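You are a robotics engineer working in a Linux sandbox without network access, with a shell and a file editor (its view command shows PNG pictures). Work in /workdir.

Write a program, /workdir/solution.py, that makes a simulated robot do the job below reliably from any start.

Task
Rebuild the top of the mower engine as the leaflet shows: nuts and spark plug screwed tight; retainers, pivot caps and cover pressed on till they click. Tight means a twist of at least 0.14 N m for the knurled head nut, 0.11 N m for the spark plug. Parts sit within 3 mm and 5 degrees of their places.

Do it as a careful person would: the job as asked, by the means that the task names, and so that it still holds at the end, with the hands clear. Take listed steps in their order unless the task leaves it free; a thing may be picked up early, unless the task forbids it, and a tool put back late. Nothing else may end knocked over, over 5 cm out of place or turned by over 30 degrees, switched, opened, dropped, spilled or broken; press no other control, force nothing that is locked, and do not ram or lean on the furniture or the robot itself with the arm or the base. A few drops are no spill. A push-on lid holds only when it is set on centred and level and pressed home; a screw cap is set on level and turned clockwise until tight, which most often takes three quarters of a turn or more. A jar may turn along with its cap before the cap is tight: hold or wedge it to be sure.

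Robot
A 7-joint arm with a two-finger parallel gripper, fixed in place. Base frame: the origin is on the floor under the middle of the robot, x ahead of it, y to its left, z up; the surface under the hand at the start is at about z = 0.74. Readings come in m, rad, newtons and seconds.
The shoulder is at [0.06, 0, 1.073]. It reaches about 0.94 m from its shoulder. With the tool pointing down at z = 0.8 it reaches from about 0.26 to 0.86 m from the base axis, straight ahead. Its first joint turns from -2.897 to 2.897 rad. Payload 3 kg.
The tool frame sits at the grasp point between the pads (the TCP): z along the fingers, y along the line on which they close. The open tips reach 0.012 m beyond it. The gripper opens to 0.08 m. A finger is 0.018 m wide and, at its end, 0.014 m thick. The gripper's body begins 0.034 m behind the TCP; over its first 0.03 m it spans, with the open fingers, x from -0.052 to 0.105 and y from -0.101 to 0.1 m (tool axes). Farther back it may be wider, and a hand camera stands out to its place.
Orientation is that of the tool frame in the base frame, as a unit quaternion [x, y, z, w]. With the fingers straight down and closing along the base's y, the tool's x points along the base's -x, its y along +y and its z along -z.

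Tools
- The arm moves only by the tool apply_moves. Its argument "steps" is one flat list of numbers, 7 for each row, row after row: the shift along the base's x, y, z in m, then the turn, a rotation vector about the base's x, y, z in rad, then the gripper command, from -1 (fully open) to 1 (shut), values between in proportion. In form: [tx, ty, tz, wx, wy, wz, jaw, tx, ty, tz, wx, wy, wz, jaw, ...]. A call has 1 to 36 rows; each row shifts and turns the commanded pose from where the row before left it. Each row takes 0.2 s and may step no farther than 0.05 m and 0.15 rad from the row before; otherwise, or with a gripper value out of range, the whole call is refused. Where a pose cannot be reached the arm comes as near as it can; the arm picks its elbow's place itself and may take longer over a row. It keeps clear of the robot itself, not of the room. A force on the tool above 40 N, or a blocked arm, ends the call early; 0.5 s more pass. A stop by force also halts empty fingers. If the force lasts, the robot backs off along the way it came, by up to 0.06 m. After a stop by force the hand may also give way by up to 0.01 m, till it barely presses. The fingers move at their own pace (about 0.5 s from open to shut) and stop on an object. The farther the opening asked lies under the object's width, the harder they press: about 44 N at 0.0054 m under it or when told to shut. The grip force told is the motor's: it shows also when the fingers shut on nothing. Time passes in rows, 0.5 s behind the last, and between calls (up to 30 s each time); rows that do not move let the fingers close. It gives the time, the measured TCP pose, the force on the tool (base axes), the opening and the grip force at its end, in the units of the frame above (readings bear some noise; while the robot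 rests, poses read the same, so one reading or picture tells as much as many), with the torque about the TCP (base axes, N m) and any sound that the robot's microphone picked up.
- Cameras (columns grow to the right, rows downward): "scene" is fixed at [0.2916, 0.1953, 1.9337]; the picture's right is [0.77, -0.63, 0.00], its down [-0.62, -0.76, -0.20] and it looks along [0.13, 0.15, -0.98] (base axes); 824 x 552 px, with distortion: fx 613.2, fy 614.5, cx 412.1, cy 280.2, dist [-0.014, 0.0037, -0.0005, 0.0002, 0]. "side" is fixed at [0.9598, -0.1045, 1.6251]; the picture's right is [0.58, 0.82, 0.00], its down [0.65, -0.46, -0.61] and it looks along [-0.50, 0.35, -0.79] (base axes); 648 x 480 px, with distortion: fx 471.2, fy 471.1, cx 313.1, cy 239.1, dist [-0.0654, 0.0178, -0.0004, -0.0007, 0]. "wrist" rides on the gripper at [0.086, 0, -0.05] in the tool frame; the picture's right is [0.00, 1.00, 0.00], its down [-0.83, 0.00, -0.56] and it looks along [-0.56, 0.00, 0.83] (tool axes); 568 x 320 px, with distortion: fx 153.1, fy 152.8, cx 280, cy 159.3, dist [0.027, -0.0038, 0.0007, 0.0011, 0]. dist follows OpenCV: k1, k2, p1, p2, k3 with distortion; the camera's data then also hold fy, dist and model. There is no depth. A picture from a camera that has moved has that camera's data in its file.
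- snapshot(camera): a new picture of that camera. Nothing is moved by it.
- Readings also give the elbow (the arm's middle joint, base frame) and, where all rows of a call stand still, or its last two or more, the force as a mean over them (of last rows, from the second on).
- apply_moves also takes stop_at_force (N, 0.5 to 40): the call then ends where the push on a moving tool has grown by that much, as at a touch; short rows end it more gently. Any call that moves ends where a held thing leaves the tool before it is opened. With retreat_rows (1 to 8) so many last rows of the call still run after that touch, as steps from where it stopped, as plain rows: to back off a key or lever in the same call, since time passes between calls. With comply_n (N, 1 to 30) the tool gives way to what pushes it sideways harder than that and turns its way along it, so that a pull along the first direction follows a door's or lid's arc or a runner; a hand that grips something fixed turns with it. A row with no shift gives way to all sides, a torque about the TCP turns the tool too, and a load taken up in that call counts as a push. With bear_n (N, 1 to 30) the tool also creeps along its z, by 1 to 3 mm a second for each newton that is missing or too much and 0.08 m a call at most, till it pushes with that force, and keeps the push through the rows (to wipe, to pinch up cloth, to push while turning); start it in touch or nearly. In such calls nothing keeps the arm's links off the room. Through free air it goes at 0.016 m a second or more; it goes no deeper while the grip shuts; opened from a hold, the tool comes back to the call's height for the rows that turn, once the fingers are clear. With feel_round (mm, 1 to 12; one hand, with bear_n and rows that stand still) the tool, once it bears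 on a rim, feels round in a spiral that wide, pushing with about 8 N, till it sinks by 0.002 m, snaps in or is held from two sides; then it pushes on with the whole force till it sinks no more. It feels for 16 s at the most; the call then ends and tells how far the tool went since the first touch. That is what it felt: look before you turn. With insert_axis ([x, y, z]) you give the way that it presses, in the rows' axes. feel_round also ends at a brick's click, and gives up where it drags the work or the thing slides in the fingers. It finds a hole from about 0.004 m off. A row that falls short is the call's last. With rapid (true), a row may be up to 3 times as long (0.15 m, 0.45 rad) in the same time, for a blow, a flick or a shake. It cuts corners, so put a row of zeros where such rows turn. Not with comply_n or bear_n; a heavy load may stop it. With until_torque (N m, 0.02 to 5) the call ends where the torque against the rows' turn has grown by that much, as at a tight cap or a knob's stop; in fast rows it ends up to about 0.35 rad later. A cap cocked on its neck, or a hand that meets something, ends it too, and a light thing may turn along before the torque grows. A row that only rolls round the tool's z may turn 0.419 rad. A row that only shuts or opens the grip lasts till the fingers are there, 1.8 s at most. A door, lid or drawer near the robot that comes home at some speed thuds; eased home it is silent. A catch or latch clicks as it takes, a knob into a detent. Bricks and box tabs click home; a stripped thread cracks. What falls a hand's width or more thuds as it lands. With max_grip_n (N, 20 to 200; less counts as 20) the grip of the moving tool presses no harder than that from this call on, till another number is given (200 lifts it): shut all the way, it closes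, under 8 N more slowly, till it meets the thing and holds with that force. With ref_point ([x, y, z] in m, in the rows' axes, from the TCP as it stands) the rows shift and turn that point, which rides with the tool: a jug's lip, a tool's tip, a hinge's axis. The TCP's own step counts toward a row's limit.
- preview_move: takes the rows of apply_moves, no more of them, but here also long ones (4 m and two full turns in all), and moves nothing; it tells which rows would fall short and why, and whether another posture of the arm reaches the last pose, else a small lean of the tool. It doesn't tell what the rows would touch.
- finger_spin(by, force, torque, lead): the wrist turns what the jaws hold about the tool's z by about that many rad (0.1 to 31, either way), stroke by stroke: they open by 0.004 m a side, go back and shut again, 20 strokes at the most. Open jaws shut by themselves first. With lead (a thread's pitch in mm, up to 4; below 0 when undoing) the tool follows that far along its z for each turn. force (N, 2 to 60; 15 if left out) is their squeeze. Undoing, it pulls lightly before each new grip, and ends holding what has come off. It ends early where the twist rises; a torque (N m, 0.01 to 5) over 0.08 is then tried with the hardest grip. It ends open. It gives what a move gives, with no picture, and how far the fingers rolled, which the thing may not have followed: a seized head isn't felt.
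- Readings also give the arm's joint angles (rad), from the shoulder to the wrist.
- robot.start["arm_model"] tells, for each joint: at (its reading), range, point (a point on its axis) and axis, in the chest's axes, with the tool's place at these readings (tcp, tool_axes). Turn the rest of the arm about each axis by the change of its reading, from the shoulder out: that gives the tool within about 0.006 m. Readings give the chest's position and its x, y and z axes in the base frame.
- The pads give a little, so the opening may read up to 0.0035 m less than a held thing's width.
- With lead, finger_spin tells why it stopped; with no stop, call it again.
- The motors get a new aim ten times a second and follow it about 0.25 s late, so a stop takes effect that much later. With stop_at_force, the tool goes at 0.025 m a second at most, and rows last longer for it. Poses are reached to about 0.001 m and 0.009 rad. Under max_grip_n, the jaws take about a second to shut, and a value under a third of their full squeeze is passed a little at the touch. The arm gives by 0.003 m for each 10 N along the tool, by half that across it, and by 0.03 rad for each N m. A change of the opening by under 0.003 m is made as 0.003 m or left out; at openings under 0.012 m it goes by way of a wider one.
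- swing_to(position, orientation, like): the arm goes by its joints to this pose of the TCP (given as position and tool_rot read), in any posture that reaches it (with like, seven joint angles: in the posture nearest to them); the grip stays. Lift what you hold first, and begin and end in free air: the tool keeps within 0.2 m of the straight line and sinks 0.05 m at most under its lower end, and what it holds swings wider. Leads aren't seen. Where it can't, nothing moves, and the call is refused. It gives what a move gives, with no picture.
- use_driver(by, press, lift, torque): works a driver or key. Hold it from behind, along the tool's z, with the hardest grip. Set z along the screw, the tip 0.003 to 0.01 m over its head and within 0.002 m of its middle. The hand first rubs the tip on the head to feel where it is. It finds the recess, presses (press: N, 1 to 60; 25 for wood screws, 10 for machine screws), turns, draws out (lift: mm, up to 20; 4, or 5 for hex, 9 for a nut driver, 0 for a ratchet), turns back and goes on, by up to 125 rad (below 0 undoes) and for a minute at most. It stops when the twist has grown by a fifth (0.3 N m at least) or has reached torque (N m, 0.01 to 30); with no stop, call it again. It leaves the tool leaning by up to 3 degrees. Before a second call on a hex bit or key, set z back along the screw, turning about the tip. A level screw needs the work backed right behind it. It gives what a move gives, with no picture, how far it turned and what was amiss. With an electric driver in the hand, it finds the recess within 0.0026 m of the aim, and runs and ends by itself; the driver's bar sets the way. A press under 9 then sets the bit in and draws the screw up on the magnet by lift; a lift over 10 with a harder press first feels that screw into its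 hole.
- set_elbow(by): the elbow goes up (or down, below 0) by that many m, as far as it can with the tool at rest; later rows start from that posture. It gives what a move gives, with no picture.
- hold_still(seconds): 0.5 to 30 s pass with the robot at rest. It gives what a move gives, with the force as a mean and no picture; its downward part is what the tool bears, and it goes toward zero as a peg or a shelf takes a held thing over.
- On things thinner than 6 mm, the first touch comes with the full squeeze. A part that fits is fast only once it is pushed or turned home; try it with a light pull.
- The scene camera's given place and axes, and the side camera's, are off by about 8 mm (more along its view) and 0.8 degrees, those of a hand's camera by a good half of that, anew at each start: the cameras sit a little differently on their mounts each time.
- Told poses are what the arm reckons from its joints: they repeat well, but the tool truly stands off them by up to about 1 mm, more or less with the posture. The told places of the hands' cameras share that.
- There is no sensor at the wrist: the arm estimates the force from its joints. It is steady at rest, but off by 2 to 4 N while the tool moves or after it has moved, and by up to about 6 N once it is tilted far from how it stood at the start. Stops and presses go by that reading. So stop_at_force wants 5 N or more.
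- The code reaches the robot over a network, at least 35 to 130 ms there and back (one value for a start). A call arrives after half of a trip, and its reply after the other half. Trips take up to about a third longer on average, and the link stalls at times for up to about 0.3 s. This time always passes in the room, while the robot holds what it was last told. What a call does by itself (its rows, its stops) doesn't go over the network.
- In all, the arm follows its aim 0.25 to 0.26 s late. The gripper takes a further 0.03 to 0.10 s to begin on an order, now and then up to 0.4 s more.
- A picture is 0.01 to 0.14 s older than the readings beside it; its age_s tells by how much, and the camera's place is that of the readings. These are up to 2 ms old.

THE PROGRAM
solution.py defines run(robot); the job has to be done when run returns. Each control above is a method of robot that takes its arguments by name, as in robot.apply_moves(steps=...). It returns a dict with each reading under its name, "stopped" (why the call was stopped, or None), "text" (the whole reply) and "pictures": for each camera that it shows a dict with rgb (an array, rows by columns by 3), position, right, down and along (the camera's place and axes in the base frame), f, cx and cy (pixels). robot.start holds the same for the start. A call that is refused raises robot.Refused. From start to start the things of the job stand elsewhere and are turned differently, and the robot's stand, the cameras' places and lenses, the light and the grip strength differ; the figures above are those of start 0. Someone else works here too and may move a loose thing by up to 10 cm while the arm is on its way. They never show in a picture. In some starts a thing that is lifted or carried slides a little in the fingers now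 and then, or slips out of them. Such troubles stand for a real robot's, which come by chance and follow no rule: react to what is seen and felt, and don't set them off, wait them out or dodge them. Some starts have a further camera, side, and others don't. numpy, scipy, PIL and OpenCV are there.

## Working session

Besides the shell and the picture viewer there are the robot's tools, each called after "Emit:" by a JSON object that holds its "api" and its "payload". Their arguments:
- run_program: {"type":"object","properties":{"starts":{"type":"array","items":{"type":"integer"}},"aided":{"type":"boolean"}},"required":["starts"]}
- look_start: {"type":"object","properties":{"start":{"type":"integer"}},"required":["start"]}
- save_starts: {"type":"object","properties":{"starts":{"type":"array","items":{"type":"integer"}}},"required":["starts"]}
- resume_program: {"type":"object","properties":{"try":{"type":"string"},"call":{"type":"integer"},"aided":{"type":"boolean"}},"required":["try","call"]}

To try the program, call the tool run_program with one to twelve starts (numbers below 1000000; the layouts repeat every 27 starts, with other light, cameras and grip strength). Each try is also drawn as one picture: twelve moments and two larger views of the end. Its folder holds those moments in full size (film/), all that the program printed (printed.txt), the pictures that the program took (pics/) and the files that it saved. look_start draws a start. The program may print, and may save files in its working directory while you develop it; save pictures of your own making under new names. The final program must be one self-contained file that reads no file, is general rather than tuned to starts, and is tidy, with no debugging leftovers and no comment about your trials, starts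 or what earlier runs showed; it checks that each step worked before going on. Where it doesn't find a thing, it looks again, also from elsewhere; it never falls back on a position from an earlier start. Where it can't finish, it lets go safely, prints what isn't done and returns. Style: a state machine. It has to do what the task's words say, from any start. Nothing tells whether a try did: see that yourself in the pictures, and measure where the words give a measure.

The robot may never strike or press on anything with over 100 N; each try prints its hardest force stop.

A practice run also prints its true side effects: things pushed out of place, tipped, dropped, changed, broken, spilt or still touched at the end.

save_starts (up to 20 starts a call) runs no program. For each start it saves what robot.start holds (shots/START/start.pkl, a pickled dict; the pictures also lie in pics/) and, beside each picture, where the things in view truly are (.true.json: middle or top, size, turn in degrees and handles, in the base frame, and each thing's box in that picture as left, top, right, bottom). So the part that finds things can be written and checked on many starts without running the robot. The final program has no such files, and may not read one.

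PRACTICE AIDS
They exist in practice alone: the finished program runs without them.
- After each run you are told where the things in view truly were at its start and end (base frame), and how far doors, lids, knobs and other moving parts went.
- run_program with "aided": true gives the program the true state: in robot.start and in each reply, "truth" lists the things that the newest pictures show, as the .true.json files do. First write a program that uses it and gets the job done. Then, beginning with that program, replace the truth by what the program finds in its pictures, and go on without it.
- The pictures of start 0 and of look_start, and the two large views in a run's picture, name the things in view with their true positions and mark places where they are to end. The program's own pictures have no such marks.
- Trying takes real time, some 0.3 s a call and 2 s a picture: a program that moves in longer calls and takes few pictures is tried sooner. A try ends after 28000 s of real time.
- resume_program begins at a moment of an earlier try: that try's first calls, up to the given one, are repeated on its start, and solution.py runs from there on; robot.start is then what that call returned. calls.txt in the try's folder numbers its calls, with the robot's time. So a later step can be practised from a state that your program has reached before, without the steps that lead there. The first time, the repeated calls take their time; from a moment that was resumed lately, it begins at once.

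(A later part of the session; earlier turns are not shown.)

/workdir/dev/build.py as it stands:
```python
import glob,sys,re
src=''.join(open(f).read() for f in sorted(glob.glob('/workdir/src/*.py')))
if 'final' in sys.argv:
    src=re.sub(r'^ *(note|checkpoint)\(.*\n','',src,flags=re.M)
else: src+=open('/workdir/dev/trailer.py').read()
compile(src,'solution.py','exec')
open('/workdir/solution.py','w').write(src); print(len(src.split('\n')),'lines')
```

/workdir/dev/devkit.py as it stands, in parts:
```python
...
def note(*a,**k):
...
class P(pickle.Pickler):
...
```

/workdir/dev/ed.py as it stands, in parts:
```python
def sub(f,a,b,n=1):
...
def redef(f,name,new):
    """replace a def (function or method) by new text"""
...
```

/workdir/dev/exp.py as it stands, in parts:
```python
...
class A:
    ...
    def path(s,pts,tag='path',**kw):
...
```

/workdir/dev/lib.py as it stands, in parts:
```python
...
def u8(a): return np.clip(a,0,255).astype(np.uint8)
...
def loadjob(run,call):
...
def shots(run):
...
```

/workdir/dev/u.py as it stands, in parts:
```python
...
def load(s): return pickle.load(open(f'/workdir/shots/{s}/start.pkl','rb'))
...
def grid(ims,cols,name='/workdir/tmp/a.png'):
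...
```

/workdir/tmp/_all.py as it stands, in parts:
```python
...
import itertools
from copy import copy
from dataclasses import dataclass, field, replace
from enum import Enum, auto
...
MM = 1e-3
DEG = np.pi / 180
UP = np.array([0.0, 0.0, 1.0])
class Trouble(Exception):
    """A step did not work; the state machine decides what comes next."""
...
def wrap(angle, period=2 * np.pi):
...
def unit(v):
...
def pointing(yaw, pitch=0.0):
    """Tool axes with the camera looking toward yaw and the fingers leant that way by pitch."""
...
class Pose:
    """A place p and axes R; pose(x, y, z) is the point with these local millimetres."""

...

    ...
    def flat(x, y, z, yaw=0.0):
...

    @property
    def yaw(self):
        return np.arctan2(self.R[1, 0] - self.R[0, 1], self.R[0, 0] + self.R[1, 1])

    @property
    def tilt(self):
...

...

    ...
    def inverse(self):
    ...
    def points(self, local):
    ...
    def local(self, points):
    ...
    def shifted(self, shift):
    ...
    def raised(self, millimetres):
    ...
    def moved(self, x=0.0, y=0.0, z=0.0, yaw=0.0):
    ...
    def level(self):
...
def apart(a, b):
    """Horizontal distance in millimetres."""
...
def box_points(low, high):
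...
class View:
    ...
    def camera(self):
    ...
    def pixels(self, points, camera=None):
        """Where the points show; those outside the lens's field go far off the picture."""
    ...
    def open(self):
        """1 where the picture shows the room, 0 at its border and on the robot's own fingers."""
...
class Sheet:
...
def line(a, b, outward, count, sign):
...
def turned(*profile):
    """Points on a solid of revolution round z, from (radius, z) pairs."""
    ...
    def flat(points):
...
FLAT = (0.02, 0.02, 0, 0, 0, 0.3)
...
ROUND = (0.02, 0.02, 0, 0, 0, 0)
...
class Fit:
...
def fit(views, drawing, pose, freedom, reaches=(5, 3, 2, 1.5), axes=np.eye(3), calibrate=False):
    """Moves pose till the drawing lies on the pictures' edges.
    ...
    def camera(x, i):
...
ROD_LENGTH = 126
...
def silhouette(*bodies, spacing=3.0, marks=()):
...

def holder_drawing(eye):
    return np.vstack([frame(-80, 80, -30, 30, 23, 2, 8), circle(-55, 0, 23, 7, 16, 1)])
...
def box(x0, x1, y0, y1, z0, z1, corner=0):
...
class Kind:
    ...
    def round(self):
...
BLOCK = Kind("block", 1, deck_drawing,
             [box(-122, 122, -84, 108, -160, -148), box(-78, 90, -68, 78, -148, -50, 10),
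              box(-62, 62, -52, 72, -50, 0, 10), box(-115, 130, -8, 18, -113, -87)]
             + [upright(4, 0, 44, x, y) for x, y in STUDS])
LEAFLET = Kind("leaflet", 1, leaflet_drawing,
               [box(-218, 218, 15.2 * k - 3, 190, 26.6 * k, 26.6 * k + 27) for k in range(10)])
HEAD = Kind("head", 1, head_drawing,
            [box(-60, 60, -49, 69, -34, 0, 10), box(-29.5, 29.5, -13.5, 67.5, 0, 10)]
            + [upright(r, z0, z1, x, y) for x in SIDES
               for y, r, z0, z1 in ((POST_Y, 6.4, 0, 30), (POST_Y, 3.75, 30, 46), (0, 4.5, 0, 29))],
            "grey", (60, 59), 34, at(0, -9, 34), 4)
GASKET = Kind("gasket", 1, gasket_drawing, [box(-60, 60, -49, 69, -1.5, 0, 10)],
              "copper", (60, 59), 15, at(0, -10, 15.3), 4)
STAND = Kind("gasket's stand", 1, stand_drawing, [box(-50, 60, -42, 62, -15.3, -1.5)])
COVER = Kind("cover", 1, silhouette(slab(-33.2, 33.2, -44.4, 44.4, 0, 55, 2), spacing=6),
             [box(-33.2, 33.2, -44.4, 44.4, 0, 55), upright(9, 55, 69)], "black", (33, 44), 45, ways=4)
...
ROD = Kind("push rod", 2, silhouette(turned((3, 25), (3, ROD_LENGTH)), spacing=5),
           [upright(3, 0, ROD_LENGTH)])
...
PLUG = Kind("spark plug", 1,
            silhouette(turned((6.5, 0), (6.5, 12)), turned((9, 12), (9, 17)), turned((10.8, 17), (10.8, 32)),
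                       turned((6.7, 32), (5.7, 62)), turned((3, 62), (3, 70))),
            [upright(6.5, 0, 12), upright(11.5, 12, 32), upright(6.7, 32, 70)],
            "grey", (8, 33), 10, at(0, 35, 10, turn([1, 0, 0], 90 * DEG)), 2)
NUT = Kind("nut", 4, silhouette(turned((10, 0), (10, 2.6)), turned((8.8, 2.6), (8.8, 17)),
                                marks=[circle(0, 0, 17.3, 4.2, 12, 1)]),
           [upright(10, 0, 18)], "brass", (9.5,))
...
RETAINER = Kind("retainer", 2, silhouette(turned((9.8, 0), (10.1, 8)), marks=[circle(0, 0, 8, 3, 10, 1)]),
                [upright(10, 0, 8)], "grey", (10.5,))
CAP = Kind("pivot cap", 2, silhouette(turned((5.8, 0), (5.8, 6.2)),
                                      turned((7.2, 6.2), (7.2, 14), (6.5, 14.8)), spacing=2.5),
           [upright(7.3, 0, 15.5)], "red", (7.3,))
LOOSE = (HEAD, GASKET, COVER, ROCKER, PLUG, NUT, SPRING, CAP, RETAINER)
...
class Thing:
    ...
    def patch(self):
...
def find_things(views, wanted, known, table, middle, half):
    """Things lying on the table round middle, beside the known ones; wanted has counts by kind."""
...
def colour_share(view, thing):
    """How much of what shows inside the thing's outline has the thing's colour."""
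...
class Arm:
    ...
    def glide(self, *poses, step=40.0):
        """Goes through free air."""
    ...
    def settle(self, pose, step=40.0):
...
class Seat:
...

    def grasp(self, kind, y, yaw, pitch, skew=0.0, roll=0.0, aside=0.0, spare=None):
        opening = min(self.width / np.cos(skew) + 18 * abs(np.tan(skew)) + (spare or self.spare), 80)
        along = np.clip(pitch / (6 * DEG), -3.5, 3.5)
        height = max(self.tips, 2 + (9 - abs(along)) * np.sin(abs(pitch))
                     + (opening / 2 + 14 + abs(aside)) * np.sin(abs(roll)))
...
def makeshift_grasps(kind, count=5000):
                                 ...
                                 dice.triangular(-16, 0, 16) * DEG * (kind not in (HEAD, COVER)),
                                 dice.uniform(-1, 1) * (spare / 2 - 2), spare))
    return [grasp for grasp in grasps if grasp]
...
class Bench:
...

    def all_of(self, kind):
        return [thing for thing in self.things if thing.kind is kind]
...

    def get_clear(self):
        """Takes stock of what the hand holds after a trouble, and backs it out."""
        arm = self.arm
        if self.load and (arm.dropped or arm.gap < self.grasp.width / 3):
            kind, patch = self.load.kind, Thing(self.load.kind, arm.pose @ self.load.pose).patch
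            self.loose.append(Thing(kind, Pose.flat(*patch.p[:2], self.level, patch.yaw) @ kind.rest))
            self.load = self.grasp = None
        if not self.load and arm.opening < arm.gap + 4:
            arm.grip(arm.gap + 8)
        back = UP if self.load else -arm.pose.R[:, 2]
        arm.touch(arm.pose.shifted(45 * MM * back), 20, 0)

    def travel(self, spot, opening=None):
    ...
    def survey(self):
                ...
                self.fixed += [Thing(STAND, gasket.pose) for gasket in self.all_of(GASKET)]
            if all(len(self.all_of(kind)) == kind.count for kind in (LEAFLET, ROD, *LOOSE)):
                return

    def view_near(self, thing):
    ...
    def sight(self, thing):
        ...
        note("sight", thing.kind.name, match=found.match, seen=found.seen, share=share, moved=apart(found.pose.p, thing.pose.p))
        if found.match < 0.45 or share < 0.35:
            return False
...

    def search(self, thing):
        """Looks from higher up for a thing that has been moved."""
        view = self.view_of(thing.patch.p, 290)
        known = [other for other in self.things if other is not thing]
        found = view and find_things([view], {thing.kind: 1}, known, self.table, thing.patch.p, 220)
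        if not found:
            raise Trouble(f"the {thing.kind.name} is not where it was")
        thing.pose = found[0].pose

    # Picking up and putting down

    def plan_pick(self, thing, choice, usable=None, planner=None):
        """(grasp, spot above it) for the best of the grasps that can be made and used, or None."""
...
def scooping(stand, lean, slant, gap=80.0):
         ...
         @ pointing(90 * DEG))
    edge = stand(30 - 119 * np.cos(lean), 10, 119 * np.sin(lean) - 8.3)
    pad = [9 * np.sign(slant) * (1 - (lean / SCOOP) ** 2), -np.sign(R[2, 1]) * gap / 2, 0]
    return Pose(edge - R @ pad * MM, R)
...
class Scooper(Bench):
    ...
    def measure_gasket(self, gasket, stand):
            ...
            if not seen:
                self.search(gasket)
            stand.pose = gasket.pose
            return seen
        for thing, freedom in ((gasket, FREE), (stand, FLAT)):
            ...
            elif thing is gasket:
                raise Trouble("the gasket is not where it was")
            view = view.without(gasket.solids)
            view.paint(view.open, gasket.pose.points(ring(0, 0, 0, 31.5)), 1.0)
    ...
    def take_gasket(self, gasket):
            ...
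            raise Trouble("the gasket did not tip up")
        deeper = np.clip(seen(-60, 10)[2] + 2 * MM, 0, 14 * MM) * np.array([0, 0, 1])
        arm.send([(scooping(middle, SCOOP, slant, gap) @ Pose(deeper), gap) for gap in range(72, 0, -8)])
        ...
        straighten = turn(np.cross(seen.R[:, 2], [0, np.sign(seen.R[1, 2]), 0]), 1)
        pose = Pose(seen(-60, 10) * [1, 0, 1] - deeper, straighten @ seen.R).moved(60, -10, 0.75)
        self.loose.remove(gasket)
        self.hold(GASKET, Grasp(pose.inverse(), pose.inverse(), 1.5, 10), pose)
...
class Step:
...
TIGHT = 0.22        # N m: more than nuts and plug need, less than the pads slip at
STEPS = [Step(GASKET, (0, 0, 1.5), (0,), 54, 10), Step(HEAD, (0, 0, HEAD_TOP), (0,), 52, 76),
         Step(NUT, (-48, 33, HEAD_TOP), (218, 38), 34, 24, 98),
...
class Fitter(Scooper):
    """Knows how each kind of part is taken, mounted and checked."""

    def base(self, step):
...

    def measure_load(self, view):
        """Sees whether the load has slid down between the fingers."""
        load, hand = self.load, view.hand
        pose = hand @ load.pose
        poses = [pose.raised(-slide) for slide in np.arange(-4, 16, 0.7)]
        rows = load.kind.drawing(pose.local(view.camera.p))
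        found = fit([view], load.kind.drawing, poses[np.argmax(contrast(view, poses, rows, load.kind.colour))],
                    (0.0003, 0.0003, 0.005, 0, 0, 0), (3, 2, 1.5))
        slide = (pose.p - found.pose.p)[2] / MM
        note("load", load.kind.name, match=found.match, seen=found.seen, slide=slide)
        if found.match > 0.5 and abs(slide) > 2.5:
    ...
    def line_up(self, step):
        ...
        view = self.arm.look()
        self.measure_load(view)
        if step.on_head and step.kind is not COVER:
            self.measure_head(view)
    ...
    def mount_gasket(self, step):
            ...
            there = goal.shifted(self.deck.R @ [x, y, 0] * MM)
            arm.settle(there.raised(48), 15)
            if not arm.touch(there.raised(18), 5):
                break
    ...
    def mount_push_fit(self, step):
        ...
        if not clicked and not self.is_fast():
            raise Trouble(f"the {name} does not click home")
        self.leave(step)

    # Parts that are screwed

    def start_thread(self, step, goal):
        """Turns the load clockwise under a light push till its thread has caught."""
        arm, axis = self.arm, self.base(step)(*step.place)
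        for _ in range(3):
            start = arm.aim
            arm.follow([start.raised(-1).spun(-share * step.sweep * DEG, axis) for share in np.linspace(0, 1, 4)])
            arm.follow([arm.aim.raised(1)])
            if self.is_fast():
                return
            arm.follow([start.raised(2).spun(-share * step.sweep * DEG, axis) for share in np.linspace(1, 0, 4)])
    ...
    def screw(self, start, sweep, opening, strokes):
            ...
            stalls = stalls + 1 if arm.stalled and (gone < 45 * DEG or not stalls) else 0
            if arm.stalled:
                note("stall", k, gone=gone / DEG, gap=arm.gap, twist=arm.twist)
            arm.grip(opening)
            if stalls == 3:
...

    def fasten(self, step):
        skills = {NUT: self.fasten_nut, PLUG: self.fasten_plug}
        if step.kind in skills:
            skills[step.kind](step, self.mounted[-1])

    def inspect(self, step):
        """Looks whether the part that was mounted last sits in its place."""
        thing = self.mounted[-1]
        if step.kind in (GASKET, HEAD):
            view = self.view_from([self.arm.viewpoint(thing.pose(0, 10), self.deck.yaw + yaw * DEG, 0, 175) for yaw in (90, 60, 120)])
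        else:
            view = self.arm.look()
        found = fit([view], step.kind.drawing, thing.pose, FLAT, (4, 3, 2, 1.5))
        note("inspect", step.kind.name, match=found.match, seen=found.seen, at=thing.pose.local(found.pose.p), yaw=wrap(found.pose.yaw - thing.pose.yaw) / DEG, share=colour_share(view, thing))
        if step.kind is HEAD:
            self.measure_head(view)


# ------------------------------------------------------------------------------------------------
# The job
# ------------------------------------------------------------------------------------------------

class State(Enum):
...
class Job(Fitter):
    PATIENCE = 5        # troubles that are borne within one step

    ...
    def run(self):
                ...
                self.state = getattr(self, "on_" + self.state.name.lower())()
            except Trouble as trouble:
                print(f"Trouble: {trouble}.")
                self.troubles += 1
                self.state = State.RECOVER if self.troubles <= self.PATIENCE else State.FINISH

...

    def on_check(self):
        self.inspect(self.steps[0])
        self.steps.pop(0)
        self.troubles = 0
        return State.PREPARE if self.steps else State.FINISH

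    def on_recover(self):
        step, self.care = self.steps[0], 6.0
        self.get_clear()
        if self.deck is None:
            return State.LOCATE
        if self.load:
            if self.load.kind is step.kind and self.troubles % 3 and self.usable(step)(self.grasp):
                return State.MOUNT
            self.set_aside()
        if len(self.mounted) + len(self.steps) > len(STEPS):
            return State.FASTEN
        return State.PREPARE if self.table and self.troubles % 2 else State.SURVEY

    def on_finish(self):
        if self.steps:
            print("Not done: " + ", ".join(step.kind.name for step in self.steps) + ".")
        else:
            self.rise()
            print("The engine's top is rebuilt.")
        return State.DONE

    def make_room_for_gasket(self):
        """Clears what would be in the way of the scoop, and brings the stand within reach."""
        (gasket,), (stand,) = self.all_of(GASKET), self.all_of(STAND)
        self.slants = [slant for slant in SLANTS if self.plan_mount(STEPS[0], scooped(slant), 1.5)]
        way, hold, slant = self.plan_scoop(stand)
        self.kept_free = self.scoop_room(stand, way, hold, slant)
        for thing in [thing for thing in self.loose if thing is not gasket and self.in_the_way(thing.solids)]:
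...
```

View /workdir/tmp/a.png

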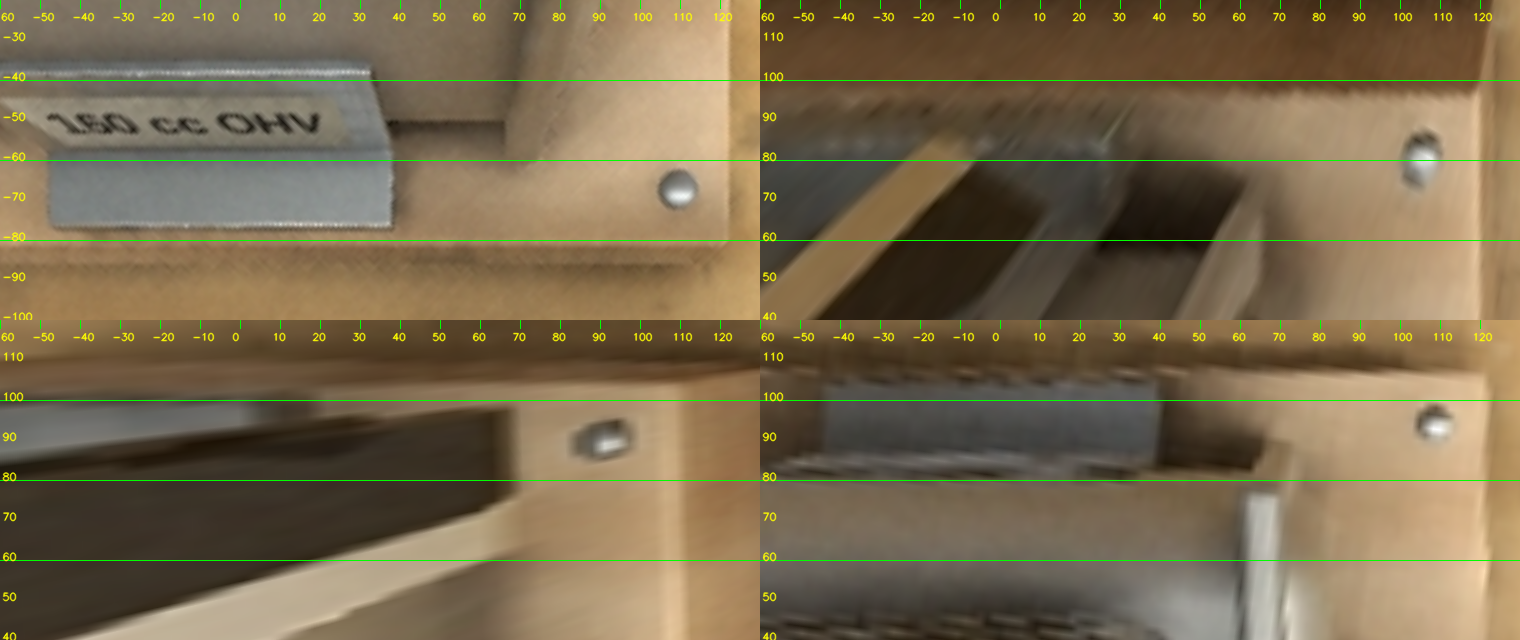

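```bash
cd /workdir; cat > tmp/v5.py <<'E'
import sys; sys.path.insert(0,'/workdir/dev')
from lib import *
import pickle,os
if not os.path.exists('tmp/low.pkl'):
    out=[]
    for r in sorted(glob.glob('runs/04[5-9]_*')+glob.glob('runs/050_*')):
        try: V=shots(os.path.basename(r))
        except Exception as e: continue
        for k,v in enumerate(V):
            if getattr(v,'deck',None) is None: continue
            c=v.deck.local(v.camera.p); p=v.pixels(v.deck(0,10,-100)[None])[0]
            if np.hypot(*c[:2])<420 and c[2]<60 and 20<p[0]<550 and 10<p[1]<260: out.append((os.path.basename(r),k,c.round()))
    pickle.dump(out,open('tmp/low.pkl','wb'))
for o in pickle.load(open('tmp/low.pkl','rb')): print(o)
E
python tmp/v5.py
```

```text
('045_start3', 21, array([-249.,  -51.,    2.]))
('045_start3', 22, array([-112.,  -80.,   55.]))
('045_start4', 23, array([  50., -210.,  -68.]))
('046_start2', 18, array([-264.,  -98.,  -11.]))
('046_start6', 20, array([-109.,  -68.,   56.]))
('046_start6', 22, array([-192., -175.,  -16.]))
('047_start0', 19, array([-282.,  -27.,  -11.]))
('047_start0', 22, array([ 15., 227., -74.]))
('047_start0', 23, array([ 39., 228., -74.]))
('047_start2', 18, array([-263.,  -98.,  -11.]))
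('047_start2', 19, array([-262.,  -99.,  -10.]))
('047_start2', 20, array([-265., -100.,  -10.]))
('047_start2', 21, array([-292.,  -95.,    4.]))
('047_start2', 22, array([-116.,  -70.,   55.]))
('047_start3', 18, array([-249.,  -55.,    3.]))
('047_start3', 19, array([-112.,  -78.,   54.]))
('047_start6', 21, array([-113.,  -69.,   56.]))
('047_start6', 23, array([-191., -174.,  -17.]))
('049_start0', 19, array([-274.,  -29.,  -12.]))
('049_start0', 41, array([-258.,  -23.,    6.]))
('049_start3', 18, array([-247.,  -56.,    2.]))
('049_start3', 19, array([-111.,  -79.,   54.]))
('049_start5', 19, array([-266.,  -25.,    6.]))
('049_start5', 20, array([-115.,  -75.,   58.]))
('049_start6', 20, array([-110.,  -69.,   57.]))
('049_start6', 22, array([-192., -175.,  -17.]))
('050_start0', 19, array([-278.,  -30.,  -12.]))
('050_start3', 17, array([-247.,  -51.,    3.]))
('050_start3', 18, array([-106.,  -77.,   55.]))
('050_start3', 43, array([247., 148., -70.]))
('050_start5', 20, array([-280.,  -24.,    7.]))
('050_start5', 21, array([-108.,  -73.,   59.]))
('050_start6', 20, array([-104.,  -69.,   56.]))
('050_start6', 22, array([-192., -174.,  -16.]))
('050_start6', 71, array([138., 232., -74.]))
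('050_start6', 72, array([138., 232., -74.]))
('050_start6', 74, array([274., 130., -74.]))
```

```bash
cd /workdir; cat > tmp/v6.py <<'E'
import sys; sys.path.insert(0,'/workdir/dev')
from lib import *
B=[((-122,-83,-160),(122,107,-142)),((-78,-58,-142),(67,82,-50)),((67,-64,-142),(75,88,-46)),((75,-52,-135),(86,76,-55)),((-62,-52,-50),(62,72,0))]
C=[(0,255,0),(255,0,255),(0,255,255),(255,255,0),(0,255,0)]
def vw(v,half=150,size=560):
    pose=v.deck; cw=pose(0,10,-90); eye=v.camera.p; d=np.linalg.norm(cw-eye); az=(cw-eye)/d; ax=unit(np.cross(az,UP)); ay=np.cross(az,ax)
    a=(np.arange(size)-(size-1)/2)*2*half*MM/size; U,W=np.meshgrid(a,a)
    im=u8(cv2.remap(v.rgb,v.pixels(cw+U[...,None]*ax+W[...,None]*ay).astype(np.float32),None,cv2.INTER_CUBIC)*1.15)
    for b,c in zip(B,C):
        X=pose.points(box_points(*b))-eye; P=np.stack([X@ax,X@ay],1)/(X@az)[:,None]*d*size/2/(half*MM)+(size-1)/2
        for i in range(8):
            for j in (1,2,4):
                if i^j>i: cv2.line(im,tuple(P[i].astype(int).tolist()),tuple(P[i^j].astype(int).tolist()),c,1,cv2.LINE_AA)
    return im
grid([vw(shots(r)[k]) for r,k in (('045_start4',23),('047_start0',22),('050_start3',43),('050_start6',22),('050_start5',20),('050_start3',17))],3)
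E
python tmp/v6.py
```

```text
(no output)
```

View /workdir/tmp/a.png

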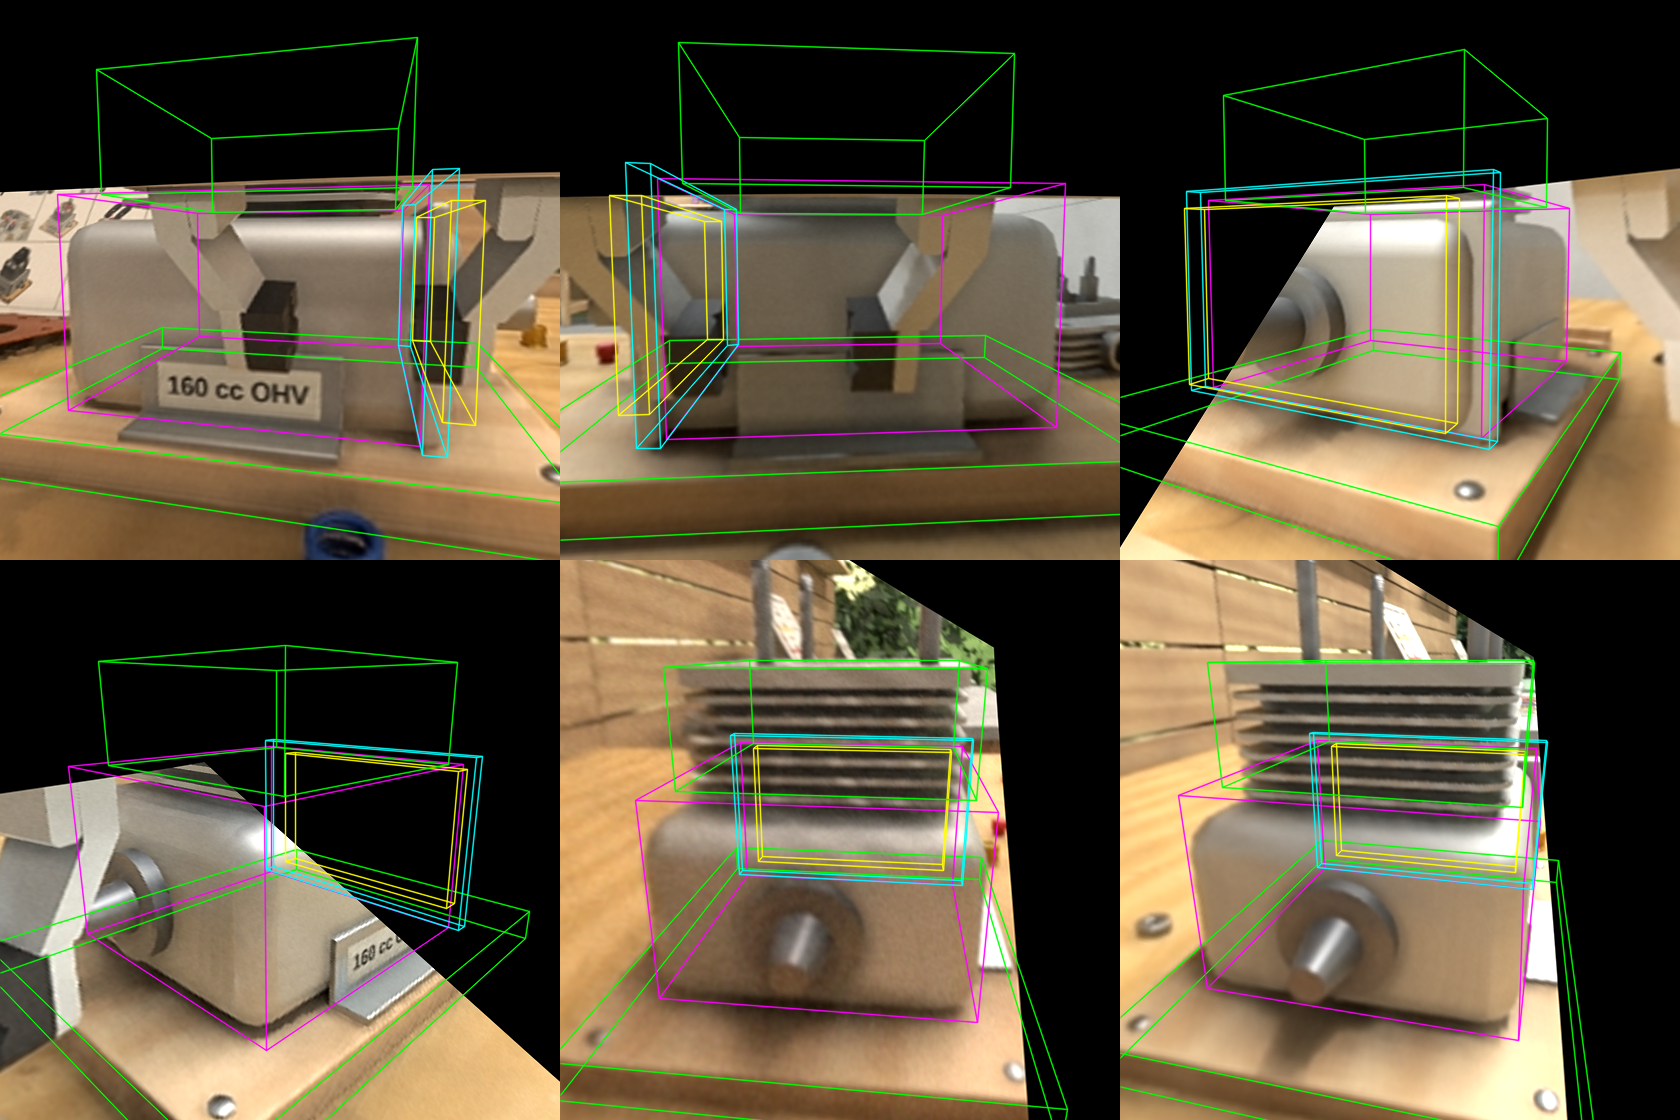

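```bash
cd /workdir; cat > tmp/e1.py <<'E'
import sys; sys.path.insert(0,'/workdir/dev')
from ed import *
sub('e','''             [box(-122, 122, -84, 108, -160, -148), box(-78, 90, -68, 78, -148, -50, 10),
              box(-62, 62, -52, 72, -50, 0, 10), box(-115, 130, -8, 18, -113, -87)]''',
'''             [box(-122, 122, -83.5, 107.5, -160, -142), box(-46, 41, -80, 104, -142, -137),
              box(-46, 41, -63, 87, -142, -105), box(-80, 87, -59, 83, -142, -58, 8),
              box(66, 76, -65, 89, -142, -55), box(-88, 94, -16, 40, -128, -72),
              box(-115, 130, -1, 25, -113, -87), box(-62, 62, -52, 72, -58, 0, 10)]''')
sub('h','''aside=0.0, spare=None):
        opening = min(self.width / np.cos(skew) + 18 * abs(np.tan(skew)) + (spare or self.spare), 80)
        along = np.clip(pitch / (6 * DEG), -3.5, 3.5)
        height = max(self.tips, 2 + (9 - abs(along)) * np.sin(abs(pitch))''','''aside=0.0, spare=None, along=None):
        opening = min(self.width / np.cos(skew) + 18 * abs(np.tan(skew)) + (spare or self.spare), 80)
        along = np.clip(pitch / (6 * DEG), -3.5, 3.5) if along is None else along
        height = max(self.tips, 2 + (9 - along * np.sign(pitch)) * np.sin(abs(pitch))''')
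sub('h','''dice.uniform(-1, 1) * (spare / 2 - 2), spare))''','''dice.uniform(-1, 1) * (spare / 2 - 2), spare, dice.uniform(-4, 4)))''')
sub('ik','''    edge = stand(30 - 119 * np.cos(lean), 10, 119 * np.sin(lean) - 8.3)
    pad = [9 * np.sign(slant) * (1 - (lean / SCOOP) ** 2), -np.sign(R[2, 1]) * gap / 2, 0]''',
'''    edge = stand(30 - 119 * np.cos(lean), 10 - 4 * np.sign(slant), 119 * np.sin(lean) - 8.3)
    pad = [9 * np.sign(slant), -np.sign(R[2, 1]) * gap / 2, 0]''')
sub('ik','''                raise Trouble("the gasket is not where it was")
''','''                self.search(gasket)
                return False
''')
sub('ik','''        deeper = np.clip(seen(-60, 10)[2] + 2 * MM, 0, 14 * MM) * np.array([0, 0, 1])''',
'''        edge = seen(-60, seen.local(np.zeros(3))[1]) * [1, 0, 1]
        deeper = np.clip(edge[2] + 1 * MM, 0, 14 * MM) * UP''')
sub('ik','''        pose = Pose(seen(-60, 10) * [1, 0, 1] - deeper, straighten @ seen.R).moved(60, -10, 0.75)''',
'''        pose = Pose(seen(-60, 10) * [1, 0, 1] - deeper, straighten @ seen.R).moved(60, -10, 0.75)
        note("held", tcp=pose.local(np.zeros(3)))''')
sub('j','Step(GASKET, (0, 0, 1.5), (0,), 54, 10)','Step(GASKET, (0, 0, 1.5), (0,), 62, 10)')
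sub('j','''            arm.settle(there.raised(48), 15)
            if not arm.touch(there.raised(18), 5):''','''            arm.settle(there.raised(np.clip(self.above(goal) + 4, 48, step.lift)), 15)
            if not arm.touch(there.raised(18), 5):''')
sub('i','''        if found.match < 0.45 or share < 0.35:''','''        if found.match < (0.45 if share > 0.35 else 0.65):''')
redef('i','search','''    def search(self, thing):
        """Looks from higher up for a thing that has been moved."""
        view = self.view_of(thing.patch.p, 290)
        stands = self.all_of(STAND) if thing.kind is GASKET else []
        known = [other for other in self.things if other not in (thing, *stands)]
        found = view and find_things([view], {thing.kind: 1}, known, self.table, thing.patch.p, 220)
        if not found:
            self.loose.remove(thing)
            raise Trouble(f"the {thing.kind.name} is not where it was")
        note("search", thing.kind.name, moved=apart(found[0].pose.p, thing.pose.p))
        thing.pose = found[0].pose
''')
sub('i','''            if all(len(self.all_of(kind)) == kind.count for kind in (LEAFLET, ROD, *LOOSE)):
                return
''','''            if self.all_of(LEAFLET) and self.knows_all:
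                return
''')
sub('i','''    def all_of(self, kind):''','''    @property
    def knows_all(self):
        return all(len(self.all_of(kind)) == kind.count for kind in (ROD, *LOOSE))

    def all_of(self, kind):''')
redef('i','get_clear','''    def get_clear(self):
        """Backs the hand out after a trouble; returns the load, as last held, if that is lost."""
        arm, lost = self.arm, None
        if self.load and (arm.dropped or arm.gap < self.grasp.width / 3):
            lost = Thing(self.load.kind, arm.pose @ self.load.pose)
            self.load = self.grasp = None
        if not self.load and arm.opening < arm.gap + 4:
            arm.grip(arm.gap + 8)
        back = UP if self.load else -arm.pose.R[:, 2]
        arm.touch(arm.pose.shifted(45 * MM * back), 20, 0)
        return lost
''')
redef('j','measure_load','''    def measure_load(self, view):
        """Sees whether the load has slid down between the fingers."""
        load, pose = self.load, view.hand @ self.load.pose
        held, *slid = (fit([view], load.kind.drawing, pose.raised(-slide), (0.0003, 0.0003, 0.002, 0, 0, 0), (3, 2, 1.5))
                       for slide in range(0, 13, 3))
        found = max(slid, key=lambda found: found.match)
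        note("load", load.kind.name, held=held.match, match=found.match, seen=found.seen, slide=(pose.p - found.pose.p)[2] / MM)
        if found.match > max(held.match + 0.15, 0.6):
            load.pose = view.hand.inverse() @ pose.raised((found.pose.p - pose.p)[2] / MM)
''')
sub('j','''        self.measure_load(view)
''','''        if step.kind not in (GASKET, ROD):
            self.measure_load(view)
''')
sub('j','''            if arm.stalled:
                note("stall", k, gone=gone / DEG, gap=arm.gap, twist=arm.twist)
''','''            note("stall", k, gone=gone / DEG, gap=arm.gap, twist=arm.twist) if arm.stalled else None
''')
sub('j','''            raise Trouble(f"the {name} does not click home")
        self.leave(step)
''','''            raise Trouble(f"the {name} does not click home")
        self.fast = True
        self.leave(step)

    def fasten_push_fit(self, step, thing):
        """Presses a part home with the finger tips, after it has got away from between them."""
        arm, top = self.arm, max(high[2] for _, high, _ in step.kind.boxes)
        home = Pose(thing.pose(z=top + 12), pointing(self.base(step).yaw + step.turns[0] * DEG))
        self.come_down_on(home.raised(16), 9)
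        arm.touch(home, 7)
        if self.above(home) > 3.5 or not (arm.press(24) or arm.press(30) or self.above(home) < 0.8):
            raise Trouble(f"the {step.kind.name} does not click home")
        arm.glide(arm.aim.raised(50), step=12)
''')
redef('j','fasten','''    def fasten(self, step):
        skills = {NUT: self.fasten_nut, PLUG: self.fasten_plug, RETAINER: self.fasten_push_fit,
                  CAP: self.fasten_push_fit, COVER: self.fasten_push_fit}
        if step.kind in skills and not self.fast:
            skills[step.kind](step, self.mounted[-1])
        self.fast = True
''')
redef('j','inspect','''    def inspect(self, step):
        """Looks, from several sides if need be, whether the last part is at its place."""
        thing, arm = self.mounted[-1], self.arm
        drawing = rod_top_drawing if step.kind is ROD else step.kind.drawing
        target = thing.pose(z=ROD_LENGTH * (step.kind is ROD))
        for yaw in (90, 270, 0, 180) if step.kind in (GASKET, HEAD) or not self.fast else (None, 90, 270, 0):
            view = arm.look() if yaw is None else self.view_from(
                [arm.viewpoint(target, self.deck.yaw + (yaw + more) * DEG, 0, 175) for more in (0, -30, 30)])
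            for height in () if view is None else (0,) if self.fast else (0, 3, 6, 9):
                found = fit([view], drawing, thing.pose.raised(height), ROUND if step.kind.round else FLAT, (4, 3, 2, 1.5))
                note("inspect", step.kind.name, yaw, height, match=found.match, seen=found.seen, at=thing.pose.local(found.pose.p), turn=wrap(found.pose.yaw - thing.pose.yaw) / DEG, share=colour_share(view, thing))
                if found.match > 0.55 and apart(found.pose.p, thing.pose.p) < 3.5:
                    if step.kind is HEAD:
                        self.measure_head(view)
                    return True
        return False
''')
sub('e','''def holder_drawing(eye):''','''rod_top_drawing = silhouette(turned((3, ROD_LENGTH - 20), (3, ROD_LENGTH - 2), (1.5, ROD_LENGTH)), spacing=2)


def holder_drawing(eye):''')
sub('j','''    """Knows how each kind of part is taken, mounted and checked."""
''','''    """Knows how each kind of part is mounted, fastened and checked."""

    def __init__(self, robot):
        super().__init__(robot)
        self.fast = False       # whether the part of the present step is known to hold
''')
sub('k','''            except Trouble as trouble:
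                print(f"Trouble: {trouble}.")
                self.troubles += 1
''','''            except (Trouble, ValueError, LookupError) as trouble:
                print(f"Trouble: {trouble}.")
                note("TROUBLE", trouble, "" if isinstance(trouble, Trouble) else __import__("traceback").format_exc()[-900:])
                self.troubles += 1
''')
redef('k','on_check','''    def on_check(self):
        step = self.steps[0]
        if not self.inspect(step):
            self.mounted.pop()
            self.fast = False
            raise Trouble(f"the {step.kind.name} is not in its place")
        if not self.fast:
            return State.FASTEN
        self.steps.pop(0)
        self.troubles, self.fast = 0, False
        return State.PREPARE if self.steps else State.FINISH
''')
redef('k','on_recover','''    def on_recover(self):
        step, self.care = self.steps[0], 6.0
        lost = self.get_clear()
        if self.deck is None:
            return State.LOCATE
        if lost and apart(lost.pose.p, self.base(step)(*step.place)) < 10:
            self.mounted.append(Thing(lost.kind, Pose(self.base(step)(*step.place), lost.pose.level().R)))
        elif lost:
            self.loose.append(Thing(lost.kind, Pose.flat(*lost.patch.p[:2], self.level, lost.patch.yaw) @ lost.kind.rest))
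        elif self.load:
            again = self.load.kind is step.kind and self.troubles % 3 and self.usable(step)(self.grasp)
            if again or self.load.kind is GASKET:
                return State.MOUNT
            self.set_aside()
        if len(self.mounted) + len(self.steps) > len(STEPS):
            return State.CHECK
        return State.PREPARE if self.knows_all and self.troubles % 3 else State.SURVEY
''')
redef('k','on_finish','''    def on_finish(self):
        arm = self.arm
        with suppress(Trouble):
            if self.steps and self.get_clear() is None and self.load:
                self.put_down(lambda there: True)
        with suppress(Trouble):
            if self.load:
                arm.touch(arm.aim.raised((self.level - arm.aim.p[2]) / MM), 6, 0)
                self.let_go(arm.gap + 12)
            self.rise()
        print("Not done: " + ", ".join(step.kind.name for step in self.steps) + "."
              if self.steps else "The engine's top is rebuilt.")
        return State.DONE
''')
sub('a','from copy import copy\n','from contextlib import suppress\nfrom copy import copy\n')
sub('k','''    PATIENCE = 5 ''','''    PATIENCE = 7 ''')
E
python tmp/e1.py; python dev/build.py; cat > tmp/v7.py <<'E'
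import sys; sys.path.insert(0,'/workdir/dev')
from lib import *
import time
job=loadjob('050_start5',207); plug,=job.all_of(PLUG)
for care in (6,2.5):
    job.care=care; t=time.time(); p=job.plan_pick(plug,plain_grasps(PLUG)+makeshift_grasps(PLUG)); print(care,p and (p[0].cost,p[0].opening),time.time()-t)
for run in ('050_start6','050_start3','049_start0'):
  V=shots(run)
  for i,v in enumerate(V):
    if 'line_up' in v.tag and v.load and v.load.kind not in (GASKET,ROD):
        job.load=Thing(v.load.kind,v.load.pose); print(run,i,end=' '); job.measure_load(v) if 'measure' in 'measure' else 0
    if 'inspect' in v.tag and v.step.kind is ROD:
        f=fit([v],rod_top_drawing,v.mounted[-1].pose,FLAT,(4,3,2,1.5)); print('ROD',f.match,f.seen,v.mounted[-1].pose.local(f.pose.p))
E
python tmp/v7.py; python tmp/t.py 2>&1 | cut -c1-150 | tail -30
```

```text
2353 lines
6 (np.float64(40.359105733710706), np.float64(76.0)) 7.789794683456421
2.5 (np.float64(40.359105733710706), np.float64(76.0)) 6.863014459609985
050_start6 23 load head held=0.74 match=0.35 seen=0.73 slide=3.3
050_start6 26 load nut held=0.79 match=0.32 seen=0.72 slide=8.1
050_start6 29 load nut held=0.82 match=0.29 seen=0.74 slide=8.2
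050_start6 32 load nut held=0.87 match=0.38 seen=0.63 slide=1.74
050_start6 36 load nut held=0.82 match=0.54 seen=0.63 slide=1.78
050_start6 39 load spark plug held=0.56 match=0.54 seen=0.70 slide=5.3
050_start6 43 load spring held=1.00 match=0.65 seen=0.65 slide=4.4
050_start6 46 load spring held=1.00 match=0.56 seen=0.62 slide=4.3
050_start6 49 load retainer held=0.57 match=0.37 seen=0.87 slide=12.4
050_start6 52 load retainer held=0.67 match=0.43 seen=0.74 slide=5.3
ROD 0.7894736842105263 1.0 [1.58062557 1.74442007 0.        ]
ROD 0.8421052631578947 1.0 [ 0.65196874 -0.13784693  0.        ]
050_start6 63 load rocker held=0.71 match=0.39 seen=0.67 slide=9.5
050_start6 66 load rocker held=0.80 match=0.69 seen=0.59 slide=4.6
050_start6 69 load pivot cap held=0.78 match=0.69 seen=0.67 slide=9.8
050_start6 76 load pivot cap held=1.00 match=1.00 seen=0.42 slide=-0.32
050_start6 79 load cover held=0.73 match=0.61 seen=0.82 slide=1.62
050_start3 22 load head held=0.73 match=0.69 seen=0.71 slide=-0.24
050_start3 25 load nut held=0.95 match=0.27 seen=0.68 slide=6.5
050_start3 28 load nut held=0.87 match=0.32 seen=0.66 slide=1.33
050_start3 31 load nut held=0.91 match=0.21 seen=0.63 slide=1.41
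050_start3 34 load nut held=0.96 match=0.19 seen=0.68 slide=5.1
050_start3 37 load spark plug held=0.62 match=0.47 seen=0.63 slide=3.4
050_start3 41 load spring held=1.00 match=0.65 seen=0.65 slide=4.4
050_start3 45 load spring held=0.71 match=0.56 seen=0.62 slide=3.0
050_start3 50 load retainer held=0.70 match=0.32 seen=0.81 slide=10.4
0 slant 15  ['cover'] mount True [-6.] [ 1.2  0.6 -0.   1.8 -1.4  1.7  0.9] 0.2s
1 slant 0 (array([ 30., -90.,   0.]), 0, array([-35., -38.,   1.])) ['head', 'cover'] mount True [-6.] [ 0.8  0.9 -0.   1.4 -1.   2.2  0.9] 0.4s
2 slant 0 (array([  0., -90.,   0.]), 0, array([-35., -38.,   1.])) ['head', 'cover'] mount True [-6.] [ 0.4  0.9 -0.   1.4 -1.3  1.9  0.8] 0.3s
3 slant 0  [] mount True [-6.] [ 1.3  0.8 -0.   1.5 -1.2  1.9  0.8] 0.1s
4 slant 0 (array([  0., -50.,   0.]), 0, array([-35., -38.,   1.])) ['head', 'rocker'] mount True [-6.] [ 1.4  0.6 -0.   1.9 -1.1  1.9  1. ] 0.2s
5 slant 0  ['cover'] mount True [-6.] [ 0.3  0.8 -0.   1.6 -1.4  1.8  0.8] 0.2s
6 slant 0  ['rocker'] mount True [-6.] [ 1.3  0.5 -0.   2.  -1.1  1.9  1. ] 0.1s
7 slant 0 (array([ -0., -90.,   0.]), 0, array([-35., -38.,   1.])) ['head'] mount True [-6.] [ 1.5  0.8 -0.   1.6 -1.   2.1  0.9] 0.3s
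8 slant 15 (array([  9., -45.,   0.]), 60, array([-35., -40.,   0.])) ['head', 'cover', 'rocker'] mount True [-6.] [ 1.2  1.2 -0.   0.9 -1.   2.3  0.7
9 slant 0  [] mount True [-6.] [ 0.5  0.4 -0.   2.3 -1.1  1.8  1.1] 0.2s
10 slant 0  [] mount True [-6.] [-0.1  0.2 -0.   2.6 -1.7  1.5  1.2] 0.2s
11 slant 0  [] mount True [-6.] [ 1.1  0.8 -0.   1.5 -1.3  1.8  0.8] 0.1s
12 slant 0 (array([ 30., -90.,   0.]), 0, array([-35., -38.,   1.])) ['head', 'cover'] mount True [-6.] [ 0.4  0.8 -0.   1.6 -1.3  1.8  0.8] 0.4s
13 slant 0 (array([  3., -49.,   0.]), 20, array([-35., -38.,   1.])) ['head', 'rocker'] mount True [-6.] [ 1.4  1.  -0.   1.2 -1.2  2.1  0.7] 0.5s
14 slant 0 (array([ -0., -50.,   0.]), 0, array([-35., -38.,   1.])) ['head', 'rocker'] mount True [-6.] [ 1.3  0.8 -0.   1.5 -1.2  1.9  0.8] 0.2s
15 slant 0  [] mount True [-6.] [ 1.4  0.6 -0.   1.9 -1.1  1.9  1. ] 0.2s
16 slant 15  ['rocker'] mount True [-6.] [ 1.4  0.7 -0.   1.8 -1.3  1.8  0.9] 0.2s
17 slant 0  ['cover'] mount True [-6.] [ 1.3  0.8 -0.   1.5 -1.2  1.9  0.8] 0.1s
18 slant 0 (array([  0., -50.,   0.]), 0, array([-35., -38.,   1.])) ['rocker'] mount True [-6.] [ 0.3  0.6 -0.   1.8 -1.3  1.8  0.9] 0.2s
19 slant 0  [] mount True [-6.] [-0.3  0.5 -0.   2.  -1.2  1.8  1. ] 0.1s
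20 slant 0  ['rocker'] mount True [-6.] [ 1.2  0.5 -0.   2.1 -1.2  1.8  1. ] 0.1s
21 slant 0  ['rocker'] mount True [-6.] [ 1.2  0.6 -0.   1.9 -1.3  1.8  1. ] 0.2s
22 slant 0  ['head'] mount True [-6.] [ 1.5  0.8 -0.   1.6 -1.   2.1  0.9] 0.2s
23 slant 15  [] mount True [-6.] [ 1.4  0.7 -0.   1.8 -1.3  1.8  0.9] 0.2s
24 slant 0  [] mount True [-6.] [ 1.4  0.8 -0.   1.6 -1.1  2.   0.9] 0.2s
25 slant 0 (array([  3., -89.,   0.]), 20, array([-35., -38.,   1.])) ['head'] mount True [-6.] [ 1.   0.9 -0.   1.3 -0.8  2.3  1. ] 0.5s
26 slant 0  ['rocker'] mount True [-6.] [ 1.2  0.8 -0.   1.6 -1.2  1.9  0.8] 0.1s
```

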